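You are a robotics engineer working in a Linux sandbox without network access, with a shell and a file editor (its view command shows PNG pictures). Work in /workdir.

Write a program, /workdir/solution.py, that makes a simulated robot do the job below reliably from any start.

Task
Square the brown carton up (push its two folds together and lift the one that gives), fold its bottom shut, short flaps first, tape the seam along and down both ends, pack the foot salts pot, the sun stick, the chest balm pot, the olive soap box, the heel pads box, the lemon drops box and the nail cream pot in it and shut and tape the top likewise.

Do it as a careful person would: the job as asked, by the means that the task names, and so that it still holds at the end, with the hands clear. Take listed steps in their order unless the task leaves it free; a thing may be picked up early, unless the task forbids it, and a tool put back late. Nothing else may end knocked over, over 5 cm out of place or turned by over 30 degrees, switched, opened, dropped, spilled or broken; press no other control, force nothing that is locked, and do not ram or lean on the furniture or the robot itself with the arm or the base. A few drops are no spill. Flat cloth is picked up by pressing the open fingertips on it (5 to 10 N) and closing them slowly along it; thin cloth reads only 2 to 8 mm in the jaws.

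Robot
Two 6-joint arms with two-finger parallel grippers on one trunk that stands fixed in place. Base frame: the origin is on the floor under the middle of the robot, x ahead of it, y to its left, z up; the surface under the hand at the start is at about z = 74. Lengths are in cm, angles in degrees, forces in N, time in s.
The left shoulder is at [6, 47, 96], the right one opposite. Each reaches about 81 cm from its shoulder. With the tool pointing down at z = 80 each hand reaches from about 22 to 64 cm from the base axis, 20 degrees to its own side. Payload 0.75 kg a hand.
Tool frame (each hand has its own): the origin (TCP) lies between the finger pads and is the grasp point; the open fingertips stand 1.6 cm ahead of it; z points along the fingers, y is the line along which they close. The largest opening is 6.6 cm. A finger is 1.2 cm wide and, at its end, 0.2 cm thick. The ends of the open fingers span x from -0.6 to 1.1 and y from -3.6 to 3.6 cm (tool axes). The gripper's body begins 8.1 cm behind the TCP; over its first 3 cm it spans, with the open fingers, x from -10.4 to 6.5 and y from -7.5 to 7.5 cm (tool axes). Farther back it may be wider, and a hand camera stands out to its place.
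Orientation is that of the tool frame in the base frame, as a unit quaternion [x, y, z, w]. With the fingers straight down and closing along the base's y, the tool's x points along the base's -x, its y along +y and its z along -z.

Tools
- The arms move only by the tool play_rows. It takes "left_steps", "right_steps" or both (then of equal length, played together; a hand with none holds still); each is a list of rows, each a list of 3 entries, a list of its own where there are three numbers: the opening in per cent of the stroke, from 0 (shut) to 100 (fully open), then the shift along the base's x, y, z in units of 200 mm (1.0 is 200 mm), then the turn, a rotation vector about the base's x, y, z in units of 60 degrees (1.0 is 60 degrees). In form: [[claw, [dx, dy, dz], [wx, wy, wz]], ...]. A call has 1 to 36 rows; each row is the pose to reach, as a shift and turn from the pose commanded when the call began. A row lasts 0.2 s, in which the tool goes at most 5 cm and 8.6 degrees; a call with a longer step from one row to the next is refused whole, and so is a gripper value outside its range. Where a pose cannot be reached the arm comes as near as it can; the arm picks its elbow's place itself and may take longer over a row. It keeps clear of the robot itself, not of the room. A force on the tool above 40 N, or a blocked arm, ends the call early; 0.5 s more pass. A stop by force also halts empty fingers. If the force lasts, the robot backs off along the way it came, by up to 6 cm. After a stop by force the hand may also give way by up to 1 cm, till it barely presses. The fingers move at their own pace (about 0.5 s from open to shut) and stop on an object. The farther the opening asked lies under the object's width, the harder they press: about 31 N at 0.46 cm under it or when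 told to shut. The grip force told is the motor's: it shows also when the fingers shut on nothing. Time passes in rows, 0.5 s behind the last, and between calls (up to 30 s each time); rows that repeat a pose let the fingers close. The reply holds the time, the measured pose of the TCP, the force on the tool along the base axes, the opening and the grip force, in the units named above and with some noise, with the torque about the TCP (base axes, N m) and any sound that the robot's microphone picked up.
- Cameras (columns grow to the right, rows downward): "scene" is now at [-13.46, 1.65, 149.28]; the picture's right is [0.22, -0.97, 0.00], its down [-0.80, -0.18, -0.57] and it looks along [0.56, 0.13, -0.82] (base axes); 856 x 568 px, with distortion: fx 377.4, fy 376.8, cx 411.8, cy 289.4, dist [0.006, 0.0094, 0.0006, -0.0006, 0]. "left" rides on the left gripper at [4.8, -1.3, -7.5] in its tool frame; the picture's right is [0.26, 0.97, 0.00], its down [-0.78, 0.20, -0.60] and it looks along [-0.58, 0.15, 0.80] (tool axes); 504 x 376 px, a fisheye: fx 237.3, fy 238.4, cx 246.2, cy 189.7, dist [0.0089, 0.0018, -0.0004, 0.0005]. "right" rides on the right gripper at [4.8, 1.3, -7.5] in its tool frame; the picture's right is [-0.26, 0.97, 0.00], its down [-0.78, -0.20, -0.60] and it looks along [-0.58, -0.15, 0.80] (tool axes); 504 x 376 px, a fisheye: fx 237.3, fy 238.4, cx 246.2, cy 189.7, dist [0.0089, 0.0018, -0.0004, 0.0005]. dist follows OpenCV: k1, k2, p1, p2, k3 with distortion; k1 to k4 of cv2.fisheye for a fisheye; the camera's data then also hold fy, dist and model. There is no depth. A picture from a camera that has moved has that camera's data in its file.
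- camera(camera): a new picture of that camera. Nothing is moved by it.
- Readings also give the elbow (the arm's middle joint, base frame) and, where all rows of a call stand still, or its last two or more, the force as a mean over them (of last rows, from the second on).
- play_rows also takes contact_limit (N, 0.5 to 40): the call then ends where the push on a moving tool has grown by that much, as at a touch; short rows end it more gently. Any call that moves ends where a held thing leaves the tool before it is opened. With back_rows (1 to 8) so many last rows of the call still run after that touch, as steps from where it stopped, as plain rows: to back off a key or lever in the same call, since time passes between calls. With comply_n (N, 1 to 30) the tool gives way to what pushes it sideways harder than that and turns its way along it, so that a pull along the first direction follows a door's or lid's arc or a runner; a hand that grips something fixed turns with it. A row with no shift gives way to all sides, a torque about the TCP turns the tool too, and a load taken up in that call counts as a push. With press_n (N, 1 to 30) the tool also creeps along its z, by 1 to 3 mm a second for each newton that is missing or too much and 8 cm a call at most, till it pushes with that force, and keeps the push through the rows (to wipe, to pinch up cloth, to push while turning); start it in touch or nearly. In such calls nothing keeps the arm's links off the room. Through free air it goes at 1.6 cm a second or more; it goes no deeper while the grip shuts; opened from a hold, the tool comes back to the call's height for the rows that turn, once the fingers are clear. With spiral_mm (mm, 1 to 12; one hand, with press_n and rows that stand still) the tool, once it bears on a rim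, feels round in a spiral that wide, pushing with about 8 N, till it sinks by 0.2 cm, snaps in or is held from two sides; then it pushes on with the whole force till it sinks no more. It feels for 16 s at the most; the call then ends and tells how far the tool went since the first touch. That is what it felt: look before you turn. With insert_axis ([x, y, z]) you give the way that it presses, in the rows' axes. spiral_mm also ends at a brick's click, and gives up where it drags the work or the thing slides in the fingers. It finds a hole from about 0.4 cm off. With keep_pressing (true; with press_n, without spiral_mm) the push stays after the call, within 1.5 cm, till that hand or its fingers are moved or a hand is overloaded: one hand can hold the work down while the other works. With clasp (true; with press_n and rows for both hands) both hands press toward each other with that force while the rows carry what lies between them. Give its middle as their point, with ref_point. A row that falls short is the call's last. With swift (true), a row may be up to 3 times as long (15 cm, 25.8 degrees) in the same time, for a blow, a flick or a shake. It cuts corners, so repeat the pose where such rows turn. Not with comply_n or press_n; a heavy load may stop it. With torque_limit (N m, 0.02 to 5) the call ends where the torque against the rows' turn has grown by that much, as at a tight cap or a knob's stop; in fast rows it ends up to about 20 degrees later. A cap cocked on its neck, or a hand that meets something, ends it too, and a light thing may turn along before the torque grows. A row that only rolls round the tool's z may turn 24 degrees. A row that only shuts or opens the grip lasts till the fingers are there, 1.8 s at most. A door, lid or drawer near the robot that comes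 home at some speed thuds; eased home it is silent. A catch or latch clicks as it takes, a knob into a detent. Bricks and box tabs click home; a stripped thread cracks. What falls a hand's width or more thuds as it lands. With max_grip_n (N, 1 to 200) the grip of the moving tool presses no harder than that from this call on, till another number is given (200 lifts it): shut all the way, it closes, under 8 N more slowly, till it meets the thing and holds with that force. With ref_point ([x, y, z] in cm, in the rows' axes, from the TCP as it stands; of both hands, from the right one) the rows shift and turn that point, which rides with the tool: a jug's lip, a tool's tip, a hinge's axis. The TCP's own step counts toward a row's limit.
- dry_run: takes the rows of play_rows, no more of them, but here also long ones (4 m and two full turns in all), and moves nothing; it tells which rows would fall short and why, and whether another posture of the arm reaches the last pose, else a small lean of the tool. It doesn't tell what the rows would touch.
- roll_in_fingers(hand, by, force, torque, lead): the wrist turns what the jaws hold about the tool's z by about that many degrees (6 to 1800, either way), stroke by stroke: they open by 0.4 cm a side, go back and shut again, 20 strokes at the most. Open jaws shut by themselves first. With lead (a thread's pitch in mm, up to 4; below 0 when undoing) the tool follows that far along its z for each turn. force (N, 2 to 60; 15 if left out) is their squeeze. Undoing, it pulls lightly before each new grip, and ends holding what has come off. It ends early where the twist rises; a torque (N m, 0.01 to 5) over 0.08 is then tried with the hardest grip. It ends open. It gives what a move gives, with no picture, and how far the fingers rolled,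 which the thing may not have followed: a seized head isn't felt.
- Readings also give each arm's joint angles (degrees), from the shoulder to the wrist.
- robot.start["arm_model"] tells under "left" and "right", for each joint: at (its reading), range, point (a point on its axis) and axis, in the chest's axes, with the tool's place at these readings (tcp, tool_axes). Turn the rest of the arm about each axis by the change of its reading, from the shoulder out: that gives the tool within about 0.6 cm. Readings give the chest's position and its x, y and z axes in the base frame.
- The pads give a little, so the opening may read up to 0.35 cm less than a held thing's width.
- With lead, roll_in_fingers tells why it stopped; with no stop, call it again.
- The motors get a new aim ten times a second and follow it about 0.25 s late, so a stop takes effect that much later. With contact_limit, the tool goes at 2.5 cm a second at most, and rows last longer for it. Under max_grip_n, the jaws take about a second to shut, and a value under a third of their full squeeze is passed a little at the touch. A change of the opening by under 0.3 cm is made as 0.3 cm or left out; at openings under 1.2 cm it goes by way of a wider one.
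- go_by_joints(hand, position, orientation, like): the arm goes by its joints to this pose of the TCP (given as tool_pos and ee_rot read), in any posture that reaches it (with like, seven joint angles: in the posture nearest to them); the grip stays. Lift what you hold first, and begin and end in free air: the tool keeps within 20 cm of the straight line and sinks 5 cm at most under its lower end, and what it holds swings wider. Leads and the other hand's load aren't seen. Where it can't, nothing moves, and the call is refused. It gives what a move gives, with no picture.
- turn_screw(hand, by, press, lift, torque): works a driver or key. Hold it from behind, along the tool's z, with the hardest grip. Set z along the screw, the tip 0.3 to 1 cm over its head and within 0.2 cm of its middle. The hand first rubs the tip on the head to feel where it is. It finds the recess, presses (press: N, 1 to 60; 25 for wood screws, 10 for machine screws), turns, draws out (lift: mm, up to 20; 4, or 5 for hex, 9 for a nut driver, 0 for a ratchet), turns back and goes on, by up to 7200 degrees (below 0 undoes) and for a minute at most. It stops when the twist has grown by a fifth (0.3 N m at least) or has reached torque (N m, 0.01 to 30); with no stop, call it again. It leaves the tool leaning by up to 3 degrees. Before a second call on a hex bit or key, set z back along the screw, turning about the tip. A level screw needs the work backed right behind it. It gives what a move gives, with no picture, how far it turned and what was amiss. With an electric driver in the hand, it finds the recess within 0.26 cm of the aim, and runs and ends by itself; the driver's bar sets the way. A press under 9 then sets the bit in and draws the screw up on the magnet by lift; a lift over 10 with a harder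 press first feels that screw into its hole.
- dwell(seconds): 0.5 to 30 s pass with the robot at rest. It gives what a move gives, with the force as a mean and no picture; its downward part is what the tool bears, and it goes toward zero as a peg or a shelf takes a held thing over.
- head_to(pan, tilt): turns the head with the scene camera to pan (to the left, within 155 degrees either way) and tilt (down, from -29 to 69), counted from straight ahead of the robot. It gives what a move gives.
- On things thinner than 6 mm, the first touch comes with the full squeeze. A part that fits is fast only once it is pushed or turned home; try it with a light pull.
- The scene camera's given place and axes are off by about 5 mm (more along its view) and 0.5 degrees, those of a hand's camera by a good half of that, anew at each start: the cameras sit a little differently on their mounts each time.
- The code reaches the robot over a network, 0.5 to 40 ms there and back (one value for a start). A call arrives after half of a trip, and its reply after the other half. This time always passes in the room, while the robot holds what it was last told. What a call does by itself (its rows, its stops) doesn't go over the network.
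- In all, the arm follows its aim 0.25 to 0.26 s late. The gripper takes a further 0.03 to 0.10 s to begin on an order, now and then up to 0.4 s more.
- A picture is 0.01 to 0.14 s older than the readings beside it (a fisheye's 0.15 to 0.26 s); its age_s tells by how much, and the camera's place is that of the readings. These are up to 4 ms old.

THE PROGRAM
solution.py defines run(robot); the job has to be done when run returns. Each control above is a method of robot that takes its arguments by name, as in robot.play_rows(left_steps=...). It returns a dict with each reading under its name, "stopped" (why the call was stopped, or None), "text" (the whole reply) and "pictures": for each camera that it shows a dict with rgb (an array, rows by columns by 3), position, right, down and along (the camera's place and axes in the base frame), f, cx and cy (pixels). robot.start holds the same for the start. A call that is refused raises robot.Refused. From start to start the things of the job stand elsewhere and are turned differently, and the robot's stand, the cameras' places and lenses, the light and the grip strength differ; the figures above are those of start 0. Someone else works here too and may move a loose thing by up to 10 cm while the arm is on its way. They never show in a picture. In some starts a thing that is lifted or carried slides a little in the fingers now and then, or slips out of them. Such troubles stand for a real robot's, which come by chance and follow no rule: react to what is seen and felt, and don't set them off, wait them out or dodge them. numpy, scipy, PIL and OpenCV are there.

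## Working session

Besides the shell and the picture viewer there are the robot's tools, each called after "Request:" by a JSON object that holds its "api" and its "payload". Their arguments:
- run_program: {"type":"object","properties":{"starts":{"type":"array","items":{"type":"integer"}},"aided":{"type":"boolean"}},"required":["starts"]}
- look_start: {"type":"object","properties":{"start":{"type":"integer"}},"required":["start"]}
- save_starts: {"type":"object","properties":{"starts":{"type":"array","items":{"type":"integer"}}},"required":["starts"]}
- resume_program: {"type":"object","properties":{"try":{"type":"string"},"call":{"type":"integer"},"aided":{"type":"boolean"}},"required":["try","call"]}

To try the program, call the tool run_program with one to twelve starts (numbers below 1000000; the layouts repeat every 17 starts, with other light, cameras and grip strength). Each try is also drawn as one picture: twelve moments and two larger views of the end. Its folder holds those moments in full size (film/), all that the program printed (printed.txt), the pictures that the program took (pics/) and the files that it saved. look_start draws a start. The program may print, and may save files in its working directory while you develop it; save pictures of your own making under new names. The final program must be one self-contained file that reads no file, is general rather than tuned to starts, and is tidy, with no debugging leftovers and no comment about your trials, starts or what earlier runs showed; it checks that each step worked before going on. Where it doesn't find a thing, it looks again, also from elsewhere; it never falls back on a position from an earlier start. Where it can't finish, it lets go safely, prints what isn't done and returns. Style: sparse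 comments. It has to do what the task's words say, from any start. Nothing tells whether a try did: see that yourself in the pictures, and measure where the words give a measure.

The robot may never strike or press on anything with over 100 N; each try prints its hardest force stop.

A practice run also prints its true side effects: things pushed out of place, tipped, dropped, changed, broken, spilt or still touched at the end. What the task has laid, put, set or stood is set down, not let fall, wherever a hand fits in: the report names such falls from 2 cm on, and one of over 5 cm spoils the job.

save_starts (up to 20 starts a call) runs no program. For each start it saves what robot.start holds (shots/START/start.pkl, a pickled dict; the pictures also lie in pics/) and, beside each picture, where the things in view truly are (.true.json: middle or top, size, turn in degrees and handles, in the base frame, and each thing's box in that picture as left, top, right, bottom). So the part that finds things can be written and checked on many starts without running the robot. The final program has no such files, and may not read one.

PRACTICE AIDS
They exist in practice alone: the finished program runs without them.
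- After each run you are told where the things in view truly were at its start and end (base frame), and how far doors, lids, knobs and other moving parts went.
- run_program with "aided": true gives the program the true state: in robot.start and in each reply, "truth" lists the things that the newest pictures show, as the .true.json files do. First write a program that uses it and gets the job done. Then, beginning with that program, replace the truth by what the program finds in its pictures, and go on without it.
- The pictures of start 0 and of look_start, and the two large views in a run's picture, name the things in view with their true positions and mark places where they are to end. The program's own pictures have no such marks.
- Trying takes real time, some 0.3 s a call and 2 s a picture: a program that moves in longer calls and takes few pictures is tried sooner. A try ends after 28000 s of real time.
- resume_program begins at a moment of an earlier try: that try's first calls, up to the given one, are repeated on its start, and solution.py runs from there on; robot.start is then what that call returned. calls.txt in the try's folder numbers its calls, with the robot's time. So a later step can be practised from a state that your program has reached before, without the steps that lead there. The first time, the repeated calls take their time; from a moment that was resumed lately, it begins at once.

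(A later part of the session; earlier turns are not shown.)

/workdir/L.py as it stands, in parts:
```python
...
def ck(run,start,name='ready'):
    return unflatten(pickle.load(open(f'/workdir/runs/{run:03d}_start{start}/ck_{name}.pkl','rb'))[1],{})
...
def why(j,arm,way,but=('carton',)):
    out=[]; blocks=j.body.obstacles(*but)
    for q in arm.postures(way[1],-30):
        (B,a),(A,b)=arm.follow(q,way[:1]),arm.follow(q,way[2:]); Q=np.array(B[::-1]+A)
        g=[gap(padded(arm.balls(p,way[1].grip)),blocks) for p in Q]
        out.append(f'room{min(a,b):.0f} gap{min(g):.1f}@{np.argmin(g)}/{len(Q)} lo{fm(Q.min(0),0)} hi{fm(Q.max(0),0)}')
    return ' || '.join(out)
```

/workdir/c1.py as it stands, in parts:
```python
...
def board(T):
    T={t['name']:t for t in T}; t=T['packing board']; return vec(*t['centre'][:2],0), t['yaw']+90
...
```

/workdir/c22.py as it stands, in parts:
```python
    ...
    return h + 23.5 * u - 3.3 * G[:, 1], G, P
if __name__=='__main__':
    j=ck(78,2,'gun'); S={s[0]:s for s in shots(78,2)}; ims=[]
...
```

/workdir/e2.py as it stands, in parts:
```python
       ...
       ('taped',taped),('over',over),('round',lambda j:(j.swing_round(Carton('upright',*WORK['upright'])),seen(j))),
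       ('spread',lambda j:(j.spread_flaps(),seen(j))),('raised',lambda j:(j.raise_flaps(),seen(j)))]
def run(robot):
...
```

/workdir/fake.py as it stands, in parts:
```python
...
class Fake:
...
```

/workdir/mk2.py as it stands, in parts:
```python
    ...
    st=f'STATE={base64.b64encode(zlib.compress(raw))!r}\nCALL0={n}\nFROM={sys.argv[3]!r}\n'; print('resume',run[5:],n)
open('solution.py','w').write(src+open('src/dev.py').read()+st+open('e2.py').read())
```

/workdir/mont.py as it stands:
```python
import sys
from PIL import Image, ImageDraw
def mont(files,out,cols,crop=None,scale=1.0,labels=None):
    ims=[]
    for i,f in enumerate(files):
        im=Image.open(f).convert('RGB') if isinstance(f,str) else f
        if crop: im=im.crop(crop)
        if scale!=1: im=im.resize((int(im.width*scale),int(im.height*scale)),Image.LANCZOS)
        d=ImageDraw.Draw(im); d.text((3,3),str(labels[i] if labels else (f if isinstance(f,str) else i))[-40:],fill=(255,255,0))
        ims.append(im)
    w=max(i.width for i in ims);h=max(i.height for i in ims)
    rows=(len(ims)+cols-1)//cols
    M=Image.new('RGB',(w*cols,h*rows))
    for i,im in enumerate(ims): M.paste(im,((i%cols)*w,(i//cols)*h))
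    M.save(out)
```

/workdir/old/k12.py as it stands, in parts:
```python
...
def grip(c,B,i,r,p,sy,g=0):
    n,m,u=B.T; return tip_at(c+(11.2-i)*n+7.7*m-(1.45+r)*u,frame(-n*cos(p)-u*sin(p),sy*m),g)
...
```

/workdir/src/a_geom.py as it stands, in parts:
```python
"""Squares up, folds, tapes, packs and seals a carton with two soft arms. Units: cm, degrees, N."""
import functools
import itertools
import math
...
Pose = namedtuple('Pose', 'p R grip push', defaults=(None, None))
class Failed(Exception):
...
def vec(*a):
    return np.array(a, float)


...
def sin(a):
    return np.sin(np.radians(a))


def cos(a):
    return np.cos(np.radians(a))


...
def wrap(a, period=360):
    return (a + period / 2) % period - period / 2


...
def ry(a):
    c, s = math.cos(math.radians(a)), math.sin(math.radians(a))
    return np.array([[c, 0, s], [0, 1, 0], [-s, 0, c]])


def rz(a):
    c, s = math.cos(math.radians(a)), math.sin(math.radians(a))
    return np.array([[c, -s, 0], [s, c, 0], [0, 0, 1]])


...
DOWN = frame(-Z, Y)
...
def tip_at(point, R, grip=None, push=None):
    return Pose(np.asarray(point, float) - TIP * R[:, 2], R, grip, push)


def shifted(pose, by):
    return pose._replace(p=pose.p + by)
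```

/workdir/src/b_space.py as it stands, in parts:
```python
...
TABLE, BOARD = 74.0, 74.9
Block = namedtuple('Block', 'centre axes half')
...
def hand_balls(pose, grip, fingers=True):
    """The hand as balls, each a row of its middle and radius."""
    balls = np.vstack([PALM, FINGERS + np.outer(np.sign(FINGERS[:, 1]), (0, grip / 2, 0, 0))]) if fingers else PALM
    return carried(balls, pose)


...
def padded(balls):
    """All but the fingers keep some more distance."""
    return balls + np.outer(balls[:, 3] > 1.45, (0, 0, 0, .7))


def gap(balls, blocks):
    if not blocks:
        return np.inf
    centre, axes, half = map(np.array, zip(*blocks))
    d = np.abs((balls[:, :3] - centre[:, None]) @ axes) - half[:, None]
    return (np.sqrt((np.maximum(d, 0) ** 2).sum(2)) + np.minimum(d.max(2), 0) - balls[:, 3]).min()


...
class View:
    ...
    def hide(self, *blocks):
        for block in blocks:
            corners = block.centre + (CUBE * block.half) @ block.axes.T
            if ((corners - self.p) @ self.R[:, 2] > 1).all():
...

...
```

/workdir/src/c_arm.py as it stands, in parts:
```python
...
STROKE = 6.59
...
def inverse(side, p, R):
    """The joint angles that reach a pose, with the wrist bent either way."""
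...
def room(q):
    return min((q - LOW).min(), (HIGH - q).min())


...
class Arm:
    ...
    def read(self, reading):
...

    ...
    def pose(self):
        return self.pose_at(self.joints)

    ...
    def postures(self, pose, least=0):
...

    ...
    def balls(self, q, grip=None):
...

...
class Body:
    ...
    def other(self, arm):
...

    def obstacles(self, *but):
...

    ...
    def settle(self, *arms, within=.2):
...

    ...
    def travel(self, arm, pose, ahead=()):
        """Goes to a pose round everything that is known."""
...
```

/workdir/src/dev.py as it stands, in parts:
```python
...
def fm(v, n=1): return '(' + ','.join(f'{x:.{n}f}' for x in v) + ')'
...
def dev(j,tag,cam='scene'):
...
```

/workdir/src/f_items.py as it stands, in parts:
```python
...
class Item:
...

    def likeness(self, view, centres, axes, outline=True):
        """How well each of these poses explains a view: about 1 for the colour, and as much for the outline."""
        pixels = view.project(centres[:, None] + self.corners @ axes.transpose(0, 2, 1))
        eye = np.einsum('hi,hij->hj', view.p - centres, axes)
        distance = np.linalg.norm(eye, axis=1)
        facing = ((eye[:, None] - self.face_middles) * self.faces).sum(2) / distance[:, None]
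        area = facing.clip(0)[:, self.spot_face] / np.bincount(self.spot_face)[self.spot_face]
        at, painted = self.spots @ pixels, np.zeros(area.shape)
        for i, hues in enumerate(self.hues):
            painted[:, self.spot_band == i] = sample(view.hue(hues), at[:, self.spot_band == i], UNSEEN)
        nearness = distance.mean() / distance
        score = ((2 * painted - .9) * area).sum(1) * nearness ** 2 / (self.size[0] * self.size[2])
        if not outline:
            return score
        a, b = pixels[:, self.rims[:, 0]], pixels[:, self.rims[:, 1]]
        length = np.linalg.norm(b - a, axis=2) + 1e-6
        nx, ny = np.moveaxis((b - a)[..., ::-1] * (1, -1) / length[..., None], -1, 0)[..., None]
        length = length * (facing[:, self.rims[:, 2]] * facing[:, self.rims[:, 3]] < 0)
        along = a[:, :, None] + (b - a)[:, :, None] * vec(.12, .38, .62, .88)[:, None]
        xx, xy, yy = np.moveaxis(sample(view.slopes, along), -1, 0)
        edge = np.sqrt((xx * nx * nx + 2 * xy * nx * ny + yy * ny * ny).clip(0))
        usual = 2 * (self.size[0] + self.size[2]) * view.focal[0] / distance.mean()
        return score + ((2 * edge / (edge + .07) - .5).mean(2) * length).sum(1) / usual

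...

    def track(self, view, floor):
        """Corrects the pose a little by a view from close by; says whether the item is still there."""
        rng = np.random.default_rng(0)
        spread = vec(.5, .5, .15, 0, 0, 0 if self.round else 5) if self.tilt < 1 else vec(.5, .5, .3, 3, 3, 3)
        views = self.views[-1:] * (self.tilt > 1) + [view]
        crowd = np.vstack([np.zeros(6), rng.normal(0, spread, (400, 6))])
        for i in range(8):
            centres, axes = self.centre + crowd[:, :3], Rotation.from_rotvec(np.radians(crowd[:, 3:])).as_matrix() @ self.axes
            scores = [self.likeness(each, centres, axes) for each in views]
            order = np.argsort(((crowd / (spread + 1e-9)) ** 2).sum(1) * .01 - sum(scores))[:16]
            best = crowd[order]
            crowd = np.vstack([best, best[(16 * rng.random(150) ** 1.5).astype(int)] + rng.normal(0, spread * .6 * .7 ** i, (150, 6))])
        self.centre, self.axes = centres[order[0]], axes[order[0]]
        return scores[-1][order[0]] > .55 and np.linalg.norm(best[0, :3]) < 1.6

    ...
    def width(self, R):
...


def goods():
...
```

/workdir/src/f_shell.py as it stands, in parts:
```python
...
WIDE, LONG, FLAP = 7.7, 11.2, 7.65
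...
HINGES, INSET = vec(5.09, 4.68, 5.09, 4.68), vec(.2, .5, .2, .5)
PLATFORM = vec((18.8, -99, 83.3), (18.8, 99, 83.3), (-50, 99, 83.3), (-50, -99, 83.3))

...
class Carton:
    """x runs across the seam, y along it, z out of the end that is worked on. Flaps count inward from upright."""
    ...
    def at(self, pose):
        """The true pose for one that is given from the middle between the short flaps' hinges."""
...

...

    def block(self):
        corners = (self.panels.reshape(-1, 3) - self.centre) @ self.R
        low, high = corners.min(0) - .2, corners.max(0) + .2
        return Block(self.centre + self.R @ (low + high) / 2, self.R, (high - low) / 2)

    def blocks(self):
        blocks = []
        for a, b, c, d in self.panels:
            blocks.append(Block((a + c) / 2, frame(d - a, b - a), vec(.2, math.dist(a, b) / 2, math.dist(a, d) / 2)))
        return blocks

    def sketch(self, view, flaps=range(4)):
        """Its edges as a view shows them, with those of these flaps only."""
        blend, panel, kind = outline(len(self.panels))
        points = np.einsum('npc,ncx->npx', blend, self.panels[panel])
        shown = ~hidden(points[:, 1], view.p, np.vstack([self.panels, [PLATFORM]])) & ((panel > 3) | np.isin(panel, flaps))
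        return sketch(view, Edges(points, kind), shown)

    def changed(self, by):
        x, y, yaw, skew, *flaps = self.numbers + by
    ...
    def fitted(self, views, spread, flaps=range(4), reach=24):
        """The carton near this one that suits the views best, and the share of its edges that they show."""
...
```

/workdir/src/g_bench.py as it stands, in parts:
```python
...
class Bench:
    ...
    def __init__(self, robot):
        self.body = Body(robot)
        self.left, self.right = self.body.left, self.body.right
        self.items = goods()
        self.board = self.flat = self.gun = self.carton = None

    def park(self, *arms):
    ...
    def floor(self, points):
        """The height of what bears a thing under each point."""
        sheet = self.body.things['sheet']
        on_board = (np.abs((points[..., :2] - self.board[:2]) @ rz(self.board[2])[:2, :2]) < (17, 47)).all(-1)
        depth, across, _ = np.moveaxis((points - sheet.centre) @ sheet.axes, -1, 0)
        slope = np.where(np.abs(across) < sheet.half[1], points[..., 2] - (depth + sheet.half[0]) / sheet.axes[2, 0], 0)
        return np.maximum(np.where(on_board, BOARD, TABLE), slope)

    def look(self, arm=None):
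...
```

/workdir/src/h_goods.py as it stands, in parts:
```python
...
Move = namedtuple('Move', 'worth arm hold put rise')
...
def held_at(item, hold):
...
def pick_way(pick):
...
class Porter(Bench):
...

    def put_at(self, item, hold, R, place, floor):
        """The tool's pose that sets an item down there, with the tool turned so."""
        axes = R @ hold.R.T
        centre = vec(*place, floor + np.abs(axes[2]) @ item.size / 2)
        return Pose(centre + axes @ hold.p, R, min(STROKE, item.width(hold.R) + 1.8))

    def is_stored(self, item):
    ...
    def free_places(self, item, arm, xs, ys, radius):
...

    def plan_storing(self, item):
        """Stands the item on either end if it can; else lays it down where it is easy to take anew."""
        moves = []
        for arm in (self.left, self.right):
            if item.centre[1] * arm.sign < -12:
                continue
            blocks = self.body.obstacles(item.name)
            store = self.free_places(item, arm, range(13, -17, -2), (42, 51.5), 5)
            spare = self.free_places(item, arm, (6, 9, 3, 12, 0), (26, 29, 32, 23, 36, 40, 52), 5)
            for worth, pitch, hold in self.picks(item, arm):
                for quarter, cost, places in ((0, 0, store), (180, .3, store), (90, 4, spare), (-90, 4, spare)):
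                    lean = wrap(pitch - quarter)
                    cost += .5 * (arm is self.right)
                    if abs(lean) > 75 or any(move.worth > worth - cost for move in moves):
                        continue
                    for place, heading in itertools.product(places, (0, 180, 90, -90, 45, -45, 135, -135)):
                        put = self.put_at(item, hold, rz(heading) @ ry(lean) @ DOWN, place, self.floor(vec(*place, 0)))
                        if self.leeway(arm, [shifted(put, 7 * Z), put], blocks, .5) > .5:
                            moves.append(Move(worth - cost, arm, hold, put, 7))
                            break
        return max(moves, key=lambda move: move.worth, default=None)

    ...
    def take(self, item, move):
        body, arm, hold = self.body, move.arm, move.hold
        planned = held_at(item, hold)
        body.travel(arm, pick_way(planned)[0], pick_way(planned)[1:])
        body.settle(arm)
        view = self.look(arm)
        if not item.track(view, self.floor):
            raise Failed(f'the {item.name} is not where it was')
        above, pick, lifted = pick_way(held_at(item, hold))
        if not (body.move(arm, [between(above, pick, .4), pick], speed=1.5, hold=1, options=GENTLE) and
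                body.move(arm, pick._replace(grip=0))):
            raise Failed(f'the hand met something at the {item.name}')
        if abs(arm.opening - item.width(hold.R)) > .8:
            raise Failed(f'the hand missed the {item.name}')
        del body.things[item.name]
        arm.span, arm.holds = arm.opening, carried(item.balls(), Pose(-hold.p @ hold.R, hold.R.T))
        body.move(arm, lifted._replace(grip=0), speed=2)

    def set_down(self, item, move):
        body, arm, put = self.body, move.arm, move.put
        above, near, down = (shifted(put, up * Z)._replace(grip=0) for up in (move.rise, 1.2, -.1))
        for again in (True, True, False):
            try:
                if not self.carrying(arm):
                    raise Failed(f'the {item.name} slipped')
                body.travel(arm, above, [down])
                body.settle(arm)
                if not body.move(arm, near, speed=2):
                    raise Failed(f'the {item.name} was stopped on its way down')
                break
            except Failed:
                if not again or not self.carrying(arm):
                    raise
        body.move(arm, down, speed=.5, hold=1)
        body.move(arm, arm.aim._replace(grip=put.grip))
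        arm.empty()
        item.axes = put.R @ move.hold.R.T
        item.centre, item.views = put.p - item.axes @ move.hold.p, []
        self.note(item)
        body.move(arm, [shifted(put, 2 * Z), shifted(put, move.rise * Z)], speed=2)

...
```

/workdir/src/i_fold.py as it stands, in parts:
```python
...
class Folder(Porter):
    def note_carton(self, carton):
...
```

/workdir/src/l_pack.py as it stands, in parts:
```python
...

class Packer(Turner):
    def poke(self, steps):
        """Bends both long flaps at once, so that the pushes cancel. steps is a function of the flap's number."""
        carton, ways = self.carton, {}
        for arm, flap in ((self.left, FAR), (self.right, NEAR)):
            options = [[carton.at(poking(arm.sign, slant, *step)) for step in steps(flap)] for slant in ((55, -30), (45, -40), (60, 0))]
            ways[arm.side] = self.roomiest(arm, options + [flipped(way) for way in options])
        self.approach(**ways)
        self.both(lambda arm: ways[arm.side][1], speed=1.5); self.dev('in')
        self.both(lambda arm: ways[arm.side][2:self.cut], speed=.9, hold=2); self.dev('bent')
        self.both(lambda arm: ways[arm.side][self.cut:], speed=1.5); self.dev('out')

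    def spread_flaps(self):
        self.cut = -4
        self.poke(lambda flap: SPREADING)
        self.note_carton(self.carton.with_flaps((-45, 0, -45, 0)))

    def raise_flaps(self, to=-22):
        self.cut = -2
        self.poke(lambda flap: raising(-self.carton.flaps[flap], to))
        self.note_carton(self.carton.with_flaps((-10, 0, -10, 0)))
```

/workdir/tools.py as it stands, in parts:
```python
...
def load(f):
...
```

```bash
cd /workdir && sed -i 's/to=-22/to=-30/' src/l_pack.py && cat > c25.py <<'E'
from L import *
import sys,multiprocessing as mp
from scipy.optimize import differential_evolution
c=Carton('upright',0,0,0,0,(-44,0,-44,0)); W=c.blocks(); FL=75.7
I={i.name.split()[0]:i for i in goods()}
def rect(it,u,v,h,wide):
    a=np.linspace(0,360,24,endpoint=False)
    if it.round: return np.column_stack([u+cos(a)*it.size[0]/2,v+sin(a)*it.size[0]/2])
    R=rz(h+90*wide)[:2,:2]; k=vec((1,1),(-1,1),(-1,-1),(1,-1))*it.size[:2]/2
    P=np.vstack([np.linspace(k[i],k[(i+1)%4],6,endpoint=False) for i in range(4)]); return P@R.T+(u,v)
def dist(P,it,u,v,h,wide):
    if it.round: return np.hypot(*(P-(u,v)).T).min()-it.size[0]/2
    d=np.abs((P-(u,v))@rz(h+90*wide)[:2,:2])-it.size[:2]/2; return (np.hypot(*np.maximum(d,0).T)+np.minimum(d.max(1),0)).min()
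def hgap(B,it,u,v,h,wide):
    if not it.round: return gap(B,[Block(vec(u,v,FL+it.size[2]/2),rz(h+90*wide),it.size/2)])
    d=np.column_stack([np.hypot(B[:,0]-u,B[:,1]-v)-it.size[0]/2,B[:,2]-FL-it.size[2]]); return (np.hypot(*np.maximum(d,0).T)+np.minimum(d.max(1),0)-B[:,3]).min()
def ev(x,order,wides,lean=22,full=False):
    out=[]; done=[]
    for n,w,(u,v,h) in zip(order,wides,x.reshape(-1,3)):
        it=I[n]; R=rz(h)@ry(lean)@DOWN; wd=it.size[0] if w or it.round else it.size[1]
        P=tip_at(vec(u,v,FL+it.size[2]-1.4)+R[:,2],R); B=padded(hand_balls(P,wd+1.)); B=np.vstack([B+(0,0,z,0) for z in (0,3,6)])
        O=rect(it,u,v,h,w)
        out.append((gap(B,W),min([9]+[hgap(B[:len(B)//3],*d) for d in done]),min(7.5-np.abs(O[:,0]).max(),11-np.abs(O[:,1]).max()),min([9]+[dist(O,*d) for d in done])))
        done.append((it,u,v,h,w))
    out=np.array(out)
    if full: return out
    m=out+(0,-.15,0,-.15); return np.log(np.exp(-6*m).sum())/6
if __name__=='__main__':
    print((ry(22)@DOWN).round(2))
    def job(a):
        order,wides,x0,seed=a; rng=np.random.default_rng(seed); x=vec(*x0).ravel(); s=np.tile((.5,.5,10),7); f=ev(x,order,wides)
        for i in range(7000):
            y=x+rng.normal(0,s*(1.03-i/7000))*(np.repeat(rng.random(7)<.25,3)); g=ev(y,order,wides)
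            if g<f+.02*(1-i/7000)*rng.random(): x,f=y,g
        return f,order,wides,x
    J=[]
    for wl in (0,1):
      J.append((('chest','nail','lemon','foot','heel','sun','olive'),(0,0,wl,0,0,0,0),[(3.8,1,0),(-.5,-1.5,180),(-4.5,1,180),(2.7,7.2,90),(-3.3,7.2,90),(3,-7.2,-90),(-3.3,-7.2,-90)],1))
      J.append((('chest','nail','lemon','foot','heel','sun','olive'),(0,0,wl,0,0,0,0),[(3.8,0,0),(-4,-2.7,180),(-4,2.7,180),(2.7,7.2,90),(-3.3,7.8,90),(3,-7.2,-90),(-3.3,-7.8,-90)],1))
    J.append((('chest','nail','foot','heel','sun','olive','lemon'),(0,0,0,0,0,0,0),[(4,0,0),(-4,0,180),(2.7,7.2,90),(-3.3,7.8,90),(3,-7.2,-90),(-3.3,-7.8,-90),(0,0,0)],1))
    J.append((('chest','nail','lemon','foot','heel','sun','olive'),(0,0,0,0,0,0,0),[(0,0,0),(0,-8,-90),(0,8,90),(4,4,0),(-4.5,4,180),(4.5,-4,0),(-4.5,-4,180)],1))
    for f,order,wides,x in mp.Pool(2).map(job,J,1):
        print(round(-f,2),wides); 
        for n,p,o in zip(order,x.reshape(-1,3),ev(x,order,wides,full=True)): print('  ',n,fm(p),fm(o))
E
time OMP_NUM_THREADS=1 python c25.py
```

```text
[[-0.93  0.   -0.37]
 [ 0.    1.    0.  ]
 [ 0.37  0.   -0.93]]
-2.01 (0, 0, 0, 0, 0, 0, 0)
   chest (3.7,2.6,0.2) (-1.3,9.0,1.3,9.0)
   nail (-2.0,1.6,183.8) (-1.9,2.7,3.4,1.2)
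   lemon (-4.5,-1.4,172.4) (-1.1,-0.6,0.6,-0.5)
   foot (0.0,7.5,90.1) (-1.6,2.0,1.2,1.3)
   heel (-6.9,7.9,82.4) (-1.8,1.3,-1.1,3.2)
   sun (2.6,-7.4,-90.1) (-1.5,4.1,1.8,4.7)
   olive (-2.2,-6.0,-49.9) (-1.7,-0.1,2.1,-0.0)
-1.81 (0, 0, 0, 0, 0, 0, 0)
   chest (3.7,2.2,0.1) (-1.3,9.0,1.3,9.0)
   nail (-4.2,-3.3,180.1) (-1.3,5.0,1.2,5.0)
   lemon (-4.0,0.9,179.9) (-1.1,-0.6,1.3,0.5)
   foot (1.1,7.5,90.1) (-1.6,2.2,1.2,1.1)
   heel (-5.0,9.2,90.0) (-1.5,0.8,-0.7,2.4)
   sun (2.3,-7.4,-90.1) (-1.5,3.1,1.8,3.8)
   olive (-1.6,-9.2,-89.9) (-1.5,-0.3,-0.7,0.6)
-2.03 (0, 0, 1, 0, 0, 0, 0)
   chest (3.7,1.8,-0.3) (-1.3,9.0,1.3,9.0)
   nail (-2.0,-0.1,182.3) (-1.9,2.4,3.4,1.4)
   lemon (-4.9,3.4,180.0) (-1.1,0.0,1.0,-0.2)
   foot (1.4,7.5,90.0) (-1.6,1.8,1.2,1.4)
   heel (-4.2,7.8,90.0) (-1.9,0.1,0.7,-0.4)
   sun (1.9,-7.4,-90.1) (-1.5,4.5,1.8,4.3)
   olive (-0.2,-7.6,-22.3) (-1.7,-0.7,1.1,-1.3)
-1.79 (0, 0, 1, 0, 0, 0, 0)
   chest (3.7,0.3,-0.0) (-1.3,9.0,1.3,9.0)
   nail (-4.2,-3.1,179.6) (-1.4,4.5,1.2,4.0)
   lemon (-5.0,3.0,181.0) (-1.1,0.6,0.8,1.8)
   foot (2.1,7.5,90.0) (-1.6,2.7,1.2,2.6)
   heel (-3.8,9.2,90.0) (-1.5,0.7,-0.7,1.4)
   sun (2.4,-7.4,-90.0) (-1.5,3.3,1.8,3.5)
   olive (-6.4,-9.1,-102.0) (-1.4,3.5,-0.9,1.8)
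-1.96 (0, 0, 0, 0, 0, 0, 0)
   chest (3.7,-2.8,-0.1) (-1.3,9.0,1.3,9.0)
   nail (-4.2,2.3,179.6) (-1.4,4.9,1.2,4.8)
   foot (0.4,9.0,129.3) (-1.7,2.9,-0.3,3.7)
   heel (-4.0,7.8,89.9) (-1.9,-0.9,0.7,0.7)
   sun (2.0,-7.4,-90.2) (-1.5,1.9,1.8,0.6)
   olive (-2.0,-7.5,-90.0) (-1.6,-0.7,1.0,0.8)
   lemon (3.0,-3.0,22.2) (-1.3,-0.5,1.8,-1.0)
-1.77 (0, 0, 0, 0, 0, 0, 0)
   chest (0.5,-0.4,-90.8) (-1.7,9.0,4.5,9.0)
   nail (3.2,-9.2,-89.9) (-1.5,5.3,-0.3,4.6)
   lemon (-5.0,9.2,90.1) (-1.5,6.8,-0.4,5.8)
   foot (5.4,1.7,-11.6) (-1.0,1.6,-0.2,0.6)
   heel (-3.0,3.2,177.9) (-0.7,0.9,1.9,-0.2)
   sun (5.4,1.7,-18.0) (-1.2,-0.0,0.3,-0.6)
   olive (-3.8,-2.5,182.6) (-0.5,1.1,1.1,-0.6)
real	0m37.985s
user	1m14.114s
sys	0m0.092s
```

```bash
cd /workdir && sed -i 's/lean=22/lean=-25/' c25.py && sed -i 's/print((ry(22)@DOWN).round(2))/pass/' c25.py && time OMP_NUM_THREADS=1 python c25.py
```

```text
0.18 (0, 0, 0, 0, 0, 0, 0)
   chest (4.0,-0.2,24.5) (1.2,9.0,1.0,9.0)
   nail (-1.4,-2.5,226.8) (0.6,0.9,4.0,1.3)
   lemon (-4.1,2.6,146.4) (1.1,0.9,0.7,0.9)
   foot (4.3,5.5,35.0) (0.5,1.4,0.9,0.9)
   heel (-1.8,7.4,81.1) (0.5,0.7,0.9,0.8)
   sun (3.5,-5.8,-43.2) (1.1,1.7,2.2,1.3)
   olive (-3.7,-7.5,-126.0) (0.6,1.1,0.6,0.7)
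0.25 (0, 0, 0, 0, 0, 0, 0)
   chest (2.4,0.0,-39.4) (0.8,9.0,2.6,9.0)
   nail (-4.6,-3.7,202.7) (1.0,2.8,0.8,3.3)
   lemon (-4.3,2.0,179.8) (0.9,0.8,0.9,2.0)
   foot (3.9,5.5,37.7) (0.7,1.9,1.3,0.9)
   heel (-3.5,7.5,124.6) (0.8,0.8,0.7,1.0)
   sun (4.8,-4.5,-26.9) (0.6,1.9,0.9,0.9)
   olive (-0.4,-7.4,-55.3) (0.8,0.9,0.7,0.8)
0.37 (0, 0, 1, 0, 0, 0, 0)
   chest (4.0,2.4,24.4) (1.2,9.0,1.0,9.0)
   nail (-0.2,-2.9,265.6) (0.8,0.9,5.2,2.1)
   lemon (-5.0,-1.2,179.7) (1.5,1.2,0.9,1.2)
   foot (2.5,7.9,64.5) (0.8,1.8,0.8,1.0)
   heel (-3.4,5.1,122.3) (0.9,0.9,1.6,1.2)
   sun (3.8,-5.9,-42.5) (0.9,2.6,1.9,1.1)
   olive (-3.5,-7.3,-126.0) (0.8,1.1,0.8,0.9)
0.17 (0, 0, 1, 0, 0, 0, 0)
   chest (2.2,0.2,-58.8) (0.7,9.0,2.8,9.0)
   nail (-4.7,-4.1,203.8) (0.8,2.8,0.7,3.6)
   lemon (-4.3,2.2,177.9) (0.9,0.8,1.6,2.0)
   foot (4.3,5.4,34.2) (0.5,2.0,0.9,0.8)
   heel (-2.2,7.7,87.0) (0.5,0.7,0.7,0.8)
   sun (4.9,-4.3,-24.6) (0.7,2.0,0.8,0.9)
   olive (-0.1,-7.4,-55.4) (0.9,0.8,0.7,0.8)
0.18 (0, 0, 0, 0, 0, 0, 0)
   chest (4.4,3.7,22.0) (1.0,9.0,0.6,9.0)
   nail (-4.6,-1.6,199.0) (1.1,2.8,0.8,5.9)
   foot (1.0,8.1,81.4) (1.1,1.5,0.6,0.8)
   heel (-4.0,4.1,135.2) (0.8,0.8,0.8,1.2)
   sun (3.4,-8.0,-59.0) (0.6,3.6,1.2,6.4)
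   olive (-2.6,-7.4,-100.7) (1.1,0.9,0.9,1.1)
   lemon (0.8,-0.5,51.6) (0.6,0.5,4.0,0.7)
0.23 (0, 0, 0, 0, 0, 0, 0)
   chest (2.3,0.5,-55.2) (0.7,9.0,2.7,9.0)
   nail (-3.1,-5.5,-138.3) (1.1,2.8,2.3,3.5)
   lemon (2.3,6.2,80.1) (0.6,1.9,2.3,0.8)
   foot (4.4,-4.6,-28.5) (0.8,1.7,0.8,0.7)
   heel (-3.6,6.7,130.0) (1.0,1.0,1.3,1.5)
   sun (1.1,-8.5,-113.8) (0.6,0.7,0.7,1.1)
   olive (-3.8,0.1,228.6) (0.8,1.1,0.9,0.9)
real	0m34.734s
user	1m8.013s
sys	0m0.092s
```

```bash
cd /workdir && cat > c26.py <<'E'
from c25 import *
def job(seed):
    rng=np.random.default_rng(seed); lean=(-25,-30)[seed%2]
    order=('chest','nail','lemon')+tuple(rng.permutation(['foot','heel','olive']))+('sun',)
    wides=(0,0,int(rng.integers(2)),0,0,0,0)
    K=[(4,7.5,45),(-4,7.5,135),(4,-7.5,-45),(-4,-7.5,-135)]; K=[K[i] for i in rng.permutation(4)]
    M=[[(4,0,0),(-1,-2,200),(-4.5,2,170)],[(4,2,20),(0,-2.5,270),(-5,0,180)],[(0,0,40),(4.8,0,0),(-5,0,180)],[(0,2.5,60),(4.5,-1,0),(-4.5,-1,180)]][rng.integers(4)]
    x=vec(*(M+K)).ravel(); s=np.tile((.6,.6,12),7)
    def f_(x):
        m=ev(x,order,wides,lean,True)+(.35,.15,.45,0); return np.log(np.exp(-7*m).sum())/7
    f=f_(x); N=9000
    for i in range(N):
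        y=x+rng.normal(0,s*(1.06-i/N))*(np.repeat(rng.random(7)<.2,3)); g=f_(y)
        if g<f+.03*(1-i/N)*rng.random(): x,f=y,g
    return f,order,wides,x,lean
if __name__=='__main__':
    R=sorted(mp.Pool(2).map(job,range(56),1),key=lambda r:r[0]); pickle.dump(R,open('v/lay.pkl','wb')); print([round(-r[0],2) for r in R[:20]])
    for f,order,wides,x,lean in R[:3]:
        print(round(-f,2),wides,lean); 
        for n,p,o in zip(order,x.reshape(-1,3),ev(x,order,wides,lean,True)): print('  ',n,fm(p),fm(o))
E
time OMP_NUM_THREADS=1 python c26.py
```

```text
[np.float64(0.89), np.float64(0.82), np.float64(0.82), np.float64(0.81), np.float64(0.8), np.float64(0.78), np.float64(0.77), np.float64(0.77), np.float64(0.77), np.float64(0.77), np.float64(0.76), np.float64(0.76), np.float64(0.75), np.float64(0.74), np.float64(0.74), np.float64(0.72), np.float64(0.72), np.float64(0.72), np.float64(0.71), np.float64(0.71)]
0.89 (0, 0, 1, 0, 0, 0, 0) -30
   chest (-3.7,0.8,145.5) (1.2,9.0,1.3,9.0)
   nail (4.6,0.1,-19.8) (1.1,2.0,0.8,3.7)
   lemon (-3.7,-6.1,220.9) (1.0,1.2,1.2,1.7)
   heel (-3.9,7.4,130.5) (0.9,2.1,0.8,1.3)
   foot (3.1,-7.5,-53.5) (0.9,1.1,1.2,1.8)
   olive (2.8,6.2,77.3) (0.9,1.0,2.0,1.3)
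   sun (0.4,-2.9,-94.6) (1.8,1.2,5.3,1.2)
0.82 (0, 0, 1, 0, 0, 0, 0) -30
   chest (3.8,0.8,32.7) (1.2,9.0,1.2,9.0)
   nail (3.7,-6.9,-44.5) (0.7,1.1,1.7,3.1)
   lemon (-5.0,0.9,180.1) (1.0,3.0,0.9,4.7)
   heel (3.8,7.3,50.2) (1.0,2.1,0.9,1.2)
   foot (-0.6,-3.4,-80.7) (0.9,1.0,4.6,1.2)
   olive (-3.9,7.3,130.4) (0.9,1.1,0.8,1.3)
   sun (-2.9,-8.2,-112.5) (0.9,1.2,1.0,1.3)
0.82 (0, 0, 1, 0, 0, 0, 0) -25
   chest (4.3,0.9,-13.5) (1.0,9.0,0.7,9.0)
   nail (-1.9,-2.2,236.7) (1.0,1.2,3.5,2.3)
   lemon (-2.0,3.4,115.1) (0.9,1.1,2.8,1.4)
   olive (3.5,-4.8,-33.1) (1.0,1.5,1.1,1.2)
   foot (-2.6,-7.8,-118.7) (0.8,1.0,0.9,1.2)
   heel (3.6,7.2,53.4) (0.9,1.4,1.0,1.1)
   sun (-3.0,8.3,114.7) (0.8,1.1,0.9,1.4)
real	6m17.287s
user	12m30.229s
sys	0m0.092s
```

```bash
cd /workdir && cat > c26.py <<'E'
from c25 import *
CS=[Carton('upright',41+a,-8+a,46) for a in (.8,)]
def kin(x,order,lean):
    out=[]
    for n,(u,v,h) in zip(order,x.reshape(-1,3)):
        R=rz(h)@ry(lean)@DOWN; P=tip_at(vec(u,v,FL+I[n].size[2]-1.4-84.83)+R[:,2],R); m=9
        for c in CS:
            Q=c.at(P); w=np.linalg.norm(Q.p+17*Z-20*Q.R[:,2]-(6,-47,96)); m=min(m,(60.4-w)/2+1)
            S=inverse('right',Q.p,Q.R); m=min(m,max([room(wrap(q)) for q in S]+[-20])/8)
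        out.append(m)
    return vec(*out)
def score(x,order,wides,lean):
    m=np.column_stack([ev(x,order,wides,lean,True)+(.35,.15,.45,0),kin(x,order,lean)+.4]); return np.log(np.exp(-7*m).sum())/7
def job(a):
    seed,(f,order,wides,x,lean),mu,N=a; rng=np.random.default_rng(seed); x=x.reshape(-1,3).copy()
    if mu: x[:,0]*=-1; x[:,2]=180-x[:,2]
    if seed%2: x[:,1]*=-1; x[:,2]*=-1
    x=x.ravel(); s=np.tile((.5,.5,10),7); f=score(x,order,wides,lean)
    for i in range(N):
        y=x+rng.normal(0,s*(1.06-i/N))*(np.repeat(rng.random(7)<.2,3)); g=score(y,order,wides,lean)
        if g<f+.02*(1-i/N)*rng.random(): x,f=y,g
    return f,order,wides,x,lean
if __name__=='__main__':
    R0=pickle.load(open('v/lay.pkl','rb'))
    R=sorted(mp.Pool(2).map(job,[(i*4+k,r,k//2,4000) for i,r in enumerate(R0[:8]) for k in range(4)],1),key=lambda r:r[0]); print(fm([-r[0] for r in R[:20]],2))
    R=sorted(mp.Pool(2).map(job,[(100+i*2,r,0,9000) for i,r in enumerate(R[:4])],1),key=lambda r:r[0]); pickle.dump(R,open('v/lay2.pkl','wb'))
    for f,order,wides,x,lean in R[:3]:
        print(round(-f,2),wides,lean); 
        for n,p,o,k in zip(order,x.reshape(-1,3),ev(x,order,wides,lean,True),kin(x,order,lean)): print('  ',n,fm(p),fm(o),round(k,1))
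E
time OMP_NUM_THREADS=1 python c26.py
```

```text
(0.86,0.85,0.85,0.83,0.83,0.83,0.83,0.81,0.81,0.81,0.80,0.80,0.80,0.80,0.78,0.77,0.77,0.77,0.77,0.77)
0.86 (0, 0, 1, 0, 0, 0, 0) -30
   chest (-4.0,0.7,145.3) (0.9,9.0,1.0,9.0) 0.9
   nail (4.6,-0.5,-21.0) (1.0,2.0,0.8,4.0) 3.6
   lemon (-3.6,-6.4,222.6) (0.9,1.3,1.2,1.9) 0.9
   heel (-3.9,7.3,130.6) (0.9,2.1,0.9,1.3) 1.3
   foot (3.4,-7.2,-48.5) (0.8,1.1,1.5,2.0) 3.6
   olive (2.8,5.7,74.8) (1.0,1.1,2.5,1.4) 2.5
   sun (0.1,-3.0,-89.6) (2.5,0.9,5.6,1.2) 2.1
0.84 (0, 0, 1, 0, 0, 0, 0) -30
   chest (4.2,-0.8,-27.3) (1.0,9.0,0.8,9.0) 3.4
   nail (-4.2,0.8,-214.6) (0.9,2.2,1.2,4.0) 0.9
   lemon (3.5,6.7,44.2) (0.9,1.5,1.2,2.3) 3.5
   heel (3.8,-7.3,-50.2) (1.0,2.0,0.9,1.3) 3.4
   foot (-3.4,7.3,-229.0) (0.8,1.0,1.4,1.9) 0.9
   olive (-2.9,-5.5,-107.5) (1.0,1.2,2.4,1.4) 2.3
   sun (0.3,3.0,-276.9) (2.3,1.0,5.4,1.2) 2.8
0.84 (0, 0, 1, 0, 0, 0, 0) -25
   chest (4.2,-0.8,-21.0) (1.3,9.0,0.8,9.0) 3.4
   nail (-2.2,2.0,-232.6) (1.1,1.3,3.2,2.4) 1.3
   lemon (-1.8,-3.6,-109.9) (0.9,1.1,3.1,1.4) 1.9
   olive (3.0,4.6,31.7) (1.0,1.3,1.5,1.2) 3.9
   foot (-2.7,7.6,120.9) (0.8,1.0,1.1,1.3) 1.5
   heel (3.7,-7.2,-52.8) (0.8,1.3,1.0,1.2) 3.2
   sun (-3.0,-8.2,-115.7) (0.8,1.1,1.0,1.3) 2.0
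real	2m30.457s
user	4m57.984s
sys	0m0.086s
```

```bash
cd /workdir && python - <<'E'
s=open('src/a_geom.py').read()
s=s.replace("import functools\n","import copy\nimport functools\n"); open('src/a_geom.py','w').write(s)

s=open('src/f_items.py').read()
s=s.replace('''    def likeness(self, view, centres, axes, outline=True):''','''    def blocks(self):
        """Its shape more closely than the one block tells it."""
        if not self.round:
            return [self.block()]
        return [Block(self.centre, self.axes @ rz(spin), self.size / 2 * (.93, .54, 1)) for spin in (0, 60, 120)]

    def held(self, tool, hold):
        """The item as it would be with the tool at that pose."""
        moved = copy.copy(self)
        moved.axes = tool.R @ hold.R.T
        moved.centre, moved.views = tool.p - moved.axes @ hold.p, []
        return moved

    def likeness(self, view, centres, axes, outline=True):''')
s=s.replace('''    def track(self, view, floor):
        """Corrects the pose a little by a view from close by; says whether the item is still there."""
        rng = np.random.default_rng(0)
        spread = vec(.5, .5, .15, 0, 0, 0 if self.round else 5) if self.tilt < 1 else vec(.5, .5, .3, 3, 3, 3)
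''','''    def track(self, view, standing=True):
        """Corrects the pose a little by a view from close by; says whether the item is still there."""
        rng = np.random.default_rng(0)
        spread = vec(.5, .5, .15, 0, 0, 0 if self.round else 5) if standing and self.tilt < 1 else vec(.5, .5, .3, 3, 3, 3)
''')
open('src/f_items.py','w').write(s)

s=open('src/f_shell.py').read()
s=s.replace("PLATFORM = vec(","CARTON_FLOOR = BOARD + .8\nPLATFORM = vec(")
s=s.replace('''    def block(self):
        corners = (self.panels''','''    def encloses(self, points):
        return (np.abs((points[..., :2] - self.place) @ self.R[:2, :2]) < (WIDE, LONG)).all(-1) & (self.stance == 'upright')

    def block(self):
        corners = (self.panels''')
open('src/f_shell.py','w').write(s)

s=open('src/g_bench.py').read()
s=s.replace("self.board = self.flat = self.gun = self.carton = None","self.board = self.flat = self.gun = self.gun_hold = self.carton = None")
s=s.replace("        return np.maximum(np.where(on_board, BOARD, TABLE), slope)","        inside = self.carton.encloses(points) if self.carton else False\n        return np.maximum(np.where(inside, CARTON_FLOOR, np.where(on_board, BOARD, TABLE)), slope)")
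open('src/g_bench.py','w').write(s)

s=open('src/h_goods.py').read()
s=s.replace("item.track(view, self.floor)","item.track(view)")
s=s.replace('''    def put_at(self, item, hold, R, place, floor):
        """The tool's pose that sets an item down there, with the tool turned so."""
        axes = R @ hold.R.T
        centre = vec(*place, floor + np.abs(axes[2]) @ item.size / 2)
        return Pose(centre + axes @ hold.p, R, min(STROKE, item.width(hold.R) + 1.8))
''','''    def put_at(self, item, hold, R, place, loose=1.8):
        """The tool's pose that sets an item down there, with the tool turned so."""
        axes = R @ hold.R.T
        centre = vec(*place, self.floor(vec(*place, 0)) + np.abs(axes[2]) @ item.size / 2)
        return Pose(centre + axes @ hold.p, R, min(STROKE, item.width(hold.R) + loose))
''')
s=s.replace("def plan_storing(self, item):","def plan_storing(self, item, stands=None, handy=lambda item: True):")
s=s.replace("store = self.free_places(item, arm, range(13, -17, -2), (42, 51.5), 5)","store = stands or self.free_places(item, arm, range(13, -17, -2), (42, 51.5), 5)")
s=s.replace(''' @ DOWN, place, self.floor(vec(*place, 0)))
                        if self.leeway(arm, [shifted(put, 7 * Z), put], blocks, .5) > .5:''',''' @ DOWN, place)
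                        if self.leeway(arm, [shifted(put, 7 * Z), put], blocks, .5) > .5 and (quarter % 180 or handy(item.held(put, hold))):''')
s=s.replace('''        item.axes = put.R @ move.hold.R.T
        item.centre, item.views = put.p - item.axes @ move.hold.p, []
''','''        vars(item).update(vars(item.held(put, move.hold)))
''')
open('src/h_goods.py','w').write(s)

s=open('src/l_pack.py').read()
s=s.replace('''class Packer(Turner):
''','''# In the order of packing: the place across and along the carton, the hand's heading there, and the turn of its grip.
PLACES = {'chest balm pot': (-4, .7, 145, 0), 'nail cream pot': (4.6, -.5, -21, 0), 'lemon drops box': (-3.6, -6.4, 223, 90),
          'heel pads box': (-3.9, 7.3, 131, 0), 'foot salts pot': (3.4, -7.2, -48, 0), 'olive soap box': (2.8, 5.7, 75, 0),
          'sun stick': (.1, -3, -90, 0)}
LEANING, OVER_THE_FLAPS = ry(-30) @ DOWN, 18


def packing_holds(item):
    end, spin = np.sign(item.axes[2, 2]), PLACES[item.name][3]
    turns = [ry(90 - 90 * end) @ rz(spin + more) @ LEANING for more in range(0, 360, 15 if item.round else 180)]
    return [tip_at(end * (item.size[2] / 2 - 1.4) * Z + R[:, 2], R, min(STROKE, item.width(R) + 3)) for R in turns]


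class Packer(Turner):
''')
s+='''
    def packing_hold(self, item):
        """The best way for the right hand to take a standing item so that it can go into the carton, if there is one."""
        blocks = self.body.obstacles(item.name)
        rated = [(self.leeway(self.right, pick_way(held_at(item, hold)), blocks), hold) for hold in packing_holds(item)]
        leeway, hold = max(rated, key=lambda entry: entry[0])
        return hold if leeway > .5 and item.tilt < 1 else None

    def place_in_carton(self, item, hold):
        u, v, heading, _ = PLACES[item.name]
        return self.put_at(item, hold, self.carton.R @ rz(heading) @ LEANING, (self.carton.centre + self.carton.R @ (u, v, 0))[:2], 1.1)

    def hand_over(self, item):
        stands = [vec(max(26, self.board[0] - 13) + x, y) for x, y in ((0, 9), (0, 11), (2, 11), (0, 7))]
        move = self.plan_storing(item, stands, self.packing_hold)
        if move is None:
            raise Failed(f'the {item.name} cannot be brought to the right hand')
        self.park(self.body.other(move.arm))
        self.take(item, move)
        self.set_down(item, move)
        self.park(self.left)

    def put_in(self, item, hold):
        body, arm = self.body, self.right
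        move = Move(0, arm, hold, self.place_in_carton(item, hold), OVER_THE_FLAPS)
        self.take(item, move)
        body.travel(arm, shifted(move.put, move.rise * Z)._replace(grip=0), [move.put])
        body.settle(arm)
        views, held = [self.look(), self.look(arm)], item.held(arm.pose, hold)
        was = held.centre; ok = held.track(views[1], False); itemlog(self, held, was, ok)
        for view in views:
            view.hide(held.block())
        carton, score = self.carton.fitted(views, (1, 1, 2, 0, 2, 1, 2, 1), reach=12); cartonlog(self, carton, score, views)
        self.note_carton(carton)
        move = move._replace(put=self.place_in_carton(item, hold))
        self.set_down(item, move)
        was = item.centre; ok = item.track(self.look(arm)); itemlog(self, item, was, ok)

    def pack(self, name):
        item = next(item for item in self.items if item.name == name)
        if self.packing_hold(item) is None:
            self.hand_over(item)
        self.put_in(item, self.packing_hold(item))
'''
open('src/l_pack.py','w').write(s)

s=open('src/dev.py').read()
s+='''def itemlog(j,it,was,ok):
    r=j.body.robot; t=r.T.get(it.name); c=j.carton
    print(r.n,it.name[:4],ok,'seen',fm((it.centre-was)@c.R),f'tilt{it.tilt:.0f}',*(['true',fm((vec(*t['centre'])+(CX,0,0)-was)@c.R),f"tilt{t['tilt']}"] if t else []))
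CX=-.3
def cartonlog(j,c,score,views):
    r=j.body.robot; print(r.n,'carton',fm(c.numbers),f'{score:.0f}',*[fm(j.carton.fitted([v],(1,1,2,0,2,1,2,1),reach=12)[0].numbers[:3]) for v in views],r.T.get('inside',{}).get('top'),r.T.get('inside',{}).get('yaw'))
'''
open('src/dev.py','w').write(s)
s=open('e2.py').read()
s=s.replace("('raised',","*[('pack%d'%i,lambda j,n=n:j.pack(n)) for i,n in enumerate(PLACES)],('raised',")
open('e2.py','w').write(s)
E
grep -n "items = goods\|def unflatten" src/*.py | head -3; python - <<'E'
import json,glob
for t in json.load(open(sorted(glob.glob('/workdir/shots/2/pics/*.true.json'))[0]))['things'][:3]: print(t)
E
python mk2.py 83 2 spread
```

```text
src/dev.py:32:def unflatten(o,seen):
src/g_bench.py:11:        self.items = goods()
{'name': 'foot salts pot', 'centre': [58.5, 2.2, 77.9], 'size': [4.6, 4.6, 7.5], 'yaw': 83.0, 'tilt': 55, 'foot_top_z': [73.3, 82.5], 'box': [139, 184, 154, 214]}
{'name': 'brown carton inside', 'top': [33.0, 1.0, 82.7], 'size': [20.8, 13.8], 'yaw': -90.0}
{'name': 'sun stick', 'centre': [53.9, -34.2, 78.8], 'size': [3.6, 3.6, 7.8], 'yaw': -14.0, 'tilt': 0, 'foot_top_z': [74.9, 82.7]}
resume 083_start2 456
```

Request:
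{"api": "resume_program", "payload": {"try": "083_start2", "call": 456, "aided": true}}

```text
start 2: the program crashed; ended at 764 s after 50 calls; force stops 0; side effects: pk cream is still touched; picture: runs/085_start2/film.png
truly, at the start (base frame, cm): foot salts pot middle [58.5, 2.2, 77.9], turned 83.0 degrees; brown carton inside top [33.0, 1.0, 82.7], turned -90.0 degrees; sun stick middle [53.9, -34.2, 78.8], turned -14.0 degrees; chest balm pot middle [51.5, 26.4, 77.0], turned 97.0 degrees; olive soap box middle [30.3, 26.1, 78.6], turned 143.0 degrees; heel pads box middle [57.8, -24.8, 77.2], turned -108.0 degrees; lemon drops box middle [27.2, -32.7, 77.9], turned -98.0 degrees; nail cream pot middle [37.4, 28.8, 77.4], turned -21.0 degrees; brown carton back wall middle [37.5, -14.0, 76.0], turned to 178.0 degrees (shut 90.0, open 0.0); brown carton back bottom flap middle [28.6, -14.0, 76.0], turned to 0.0 degrees (shut 90.0, open 0.0); packing board middle [37.5, -6.5, 74.4], turned -90.0 degrees; brown carton back top flap middle [46.4, -14.0, 76.0], turned to 0.0 degrees (shut 90.0, open 0.0); brown carton front bottom flap middle [28.6, 1.0, 75.1], turned to 0.0 degrees (shut 90.0, open 0.0); brown carton left wall middle [37.5, 4.5, 75.7], turned to 2.0 degrees (shut 90.0, open 0.0); brown carton left bottom flap middle [29.0, 4.5, 75.7], turned to 0.0 degrees (shut 90.0, open 0.0); brown carton front top flap middle [46.4, 1.0, 75.1], turned to 0.0 degrees (shut 90.0, open 0.0)
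truly, at the end (base frame, cm): brown carton middle [46.3, -2.0, 80.1], turned -43.0 degrees; foot salts pot middle [53.8, 32.3, 78.6], turned 47.0 degrees; brown carton inside top [41.0, -7.6, 75.7], turned -43.0 degrees; sun stick middle [50.2, -57.7, 77.9], turned -104.0 degrees; chest balm pot middle [38.2, -10.2, 77.4], turned 171.0 degrees; olive soap box middle [49.6, 45.2, 77.7], turned 180.0 degrees; heel pads box middle [26.6, -58.0, 77.5], turned 93.0 degrees; lemon drops box middle [42.8, -57.8, 77.0], turned -180.0 degrees; nail cream pot middle [41.5, 34.2, 82.1], turned 162.0 degrees; brown carton back top flap middle [34.1, -15.7, 87.6], turned to -51.1 degrees (shut 90.0, open 0.0); red tape gun middle [39.7, -45.6, 77.8], turned 0.0 degrees; brown carton front top flap middle [48.1, 0.0, 87.9], turned to -45.8 degrees (shut 90.0, open 0.0); brown carton left wall middle [33.0, -0.1, 80.1], turned to 87.9 degrees (shut 90.0, open 0.0); brown carton right top flap middle [49.3, -15.5, 88.6], turned to -0.0 degrees (shut 90.0, open 0.0); brown carton left top flap middle [33.0, -0.1, 88.6], turned to 0.0 degrees (shut 90.0, open 0.0); brown carton left bottom flap middle [35.9, -2.6, 75.5], turned to 89.9 degrees (shut 90.0, open 0.0)
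truly, parts that move: brown carton back wall turns from 90 (shut) to 0 (open) degrees: 178 at the start, 92.1 to 178 on the way, 92.1 at the end; brown carton back bottom flap turns from 90 (shut) to 0 (open) degrees: 0 at the start, 0 to 90.2 on the way, 90.2 at the end; brown carton back top flap turns from 90 (shut) to 0 (open) degrees: 0 at the start, -51.1 to 0 on the way, -51.1 at the end; brown carton front bottom flap turns from 90 (shut) to 0 (open) degrees: 0 at the start, 0 to 90.2 on the way, 90.2 at the end; brown carton left wall turns from 90 (shut) to 0 (open) degrees: 2 at the start, 2 to 87.9 on the way, 87.9 at the end; brown carton left bottom flap turns from 90 (shut) to 0 (open) degrees: 0 at the start, 0 to 89.9 on the way, 89.9 at the end; brown carton front top flap turns from 90 (shut) to 0 (open) degrees: 0 at the start, -45.8 to 0 on the way, -45.8 at the end; brown carton left top flap turns from 90 (shut) to 0 (open) degrees: 0 at the start, 0 to 0 on the way, 0 at the end
488 ches True seen (0.1,-0.2,-0.6) tilt3 true (0.1,0.1,-0.7) tilt1
488 carton (40.8,-7.6,47.8,0.0,-47.2,0.4,-49.3,-3.0) 46 (40.9,-7.5,48.1) (41.0,-7.9,47.9) [41.0, -7.6, 75.7] -43.0
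497 ches True seen (0.3,-0.2,-0.0) tilt0 true (0.1,-0.3,-0.4) tilt0
Traceback (most recent call last):
  File "solution.py", line 2025, in run
    for name,f in STEPS[names.index(FROM)+1 if FROM else 0:]: f(j); save(j,name)
                                                              ~^^^
  File "solution.py", line 2020, in <lambda>
    ('spread',lambda j:(j.spread_flaps(),seen(j))),*[('pack%d'%i,lambda j,n=n:j.pack(n)) for i,n in enumerate(PLACES)],('raised',lambda j:(j.raise_flaps(),seen(j)))]
                                                                              ~~~~~~^^^
  File "solution.py", line 1895, in pack
    self.hand_over(item)
    ~~~~~~~~~~~~~~^^^^^^
  File "solution.py", line 1873, in hand_over
    self.set_down(item, move)
    ~~~~~~~~~~~~~^^^^^^^^^^^^
  File "solution.py", line 1355, in set_down
    body.travel(arm, above, [down])
    ~~~~~~~~~~~^^^^^^^^^^^^^^^^^^^^
  File "solution.py", line 532, in travel
    raise Failed(f'the {arm.side} arm finds no way to {pose.p.round()}')
<run_path>.Failed: the left arm finds no way to [28. 11. 85.]
```

```bash
cd /workdir && cat > c27.py <<'E'
from fake import *
def offline(run,st,name):
    j=ck(run,st,name); f=Fake({h:a.joints for h,a in j.body.arms.items()}); j.body.robot=f; j.dev=lambda *a:None; return j
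if __name__=='__main__':
    j=offline(85,2,'pack0'); it=j.items[6]
    stands = [vec(max(26, j.board[0] - 13) + x, y) for x, y in ((0, 9), (0, 11), (2, 11), (0, 7))]
    m=j.plan_storing(it,stands,j.packing_hold); print(m.worth,m.put.p,m.put.R.round(2),m.hold.p)
    a=m.arm; print(why(j,a,[shifted(m.put,7*Z),m.put],(it.name,))); print(why(j,a,pick_way(held_at(it,m.hold)),(it.name,)))
    for n,b in j.body.things.items(): print(n,fm(b.centre),round(gap(a.balls(a.postures(shifted(m.put,7*Z))[0]),[b]),1))
    print(j.board)
E
OMP_NUM_THREADS=1 python c27.py
```

```text
3.264275392480943 [28.   11.42 77.82] [[-0.    1.    0.  ]
 [ 0.71  0.   -0.71]
 [-0.71  0.   -0.71]] [0.37 0.21 0.42]
room26 gap1.3@3/5 lo(45,15,129,88,28,-149) hi(45,28,130,109,30,-124) || room36 gap1.3@3/5 lo(45,15,129,-92,-35,31) hi(45,28,130,-71,-33,56)
room39 gap0.8@3/7 lo(41,20,125,-79,44,-48) hi(51,31,127,-65,52,-38) || room33 gap0.8@3/7 lo(41,20,125,101,-56,132) hi(51,31,127,115,-49,142)
sheet (67.4,-10.6,87.4) 29.5
carton (40.9,-7.8,83.8) 7.3
gun handle (30.0,-47.3,77.5) 55.8
gun roll (42.6,-44.6,77.8) 49.3
gun head (50.7,-47.9,77.8) 55.7
foot salts pot (53.4,32.6,78.7) 21.2
sun stick (50.2,-57.6,77.9) 68.1
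olive soap box (48.9,45.5,77.8) 27.5
heel pads box (27.1,-58.7,76.9) 64.9
lemon drops box (42.9,-57.8,77.0) 66.9
nail cream pot (42.3,35.7,77.1) 17.7
chest balm pot (37.6,-10.1,77.8) 18.3
[37.11 -6.44  0.64]
```

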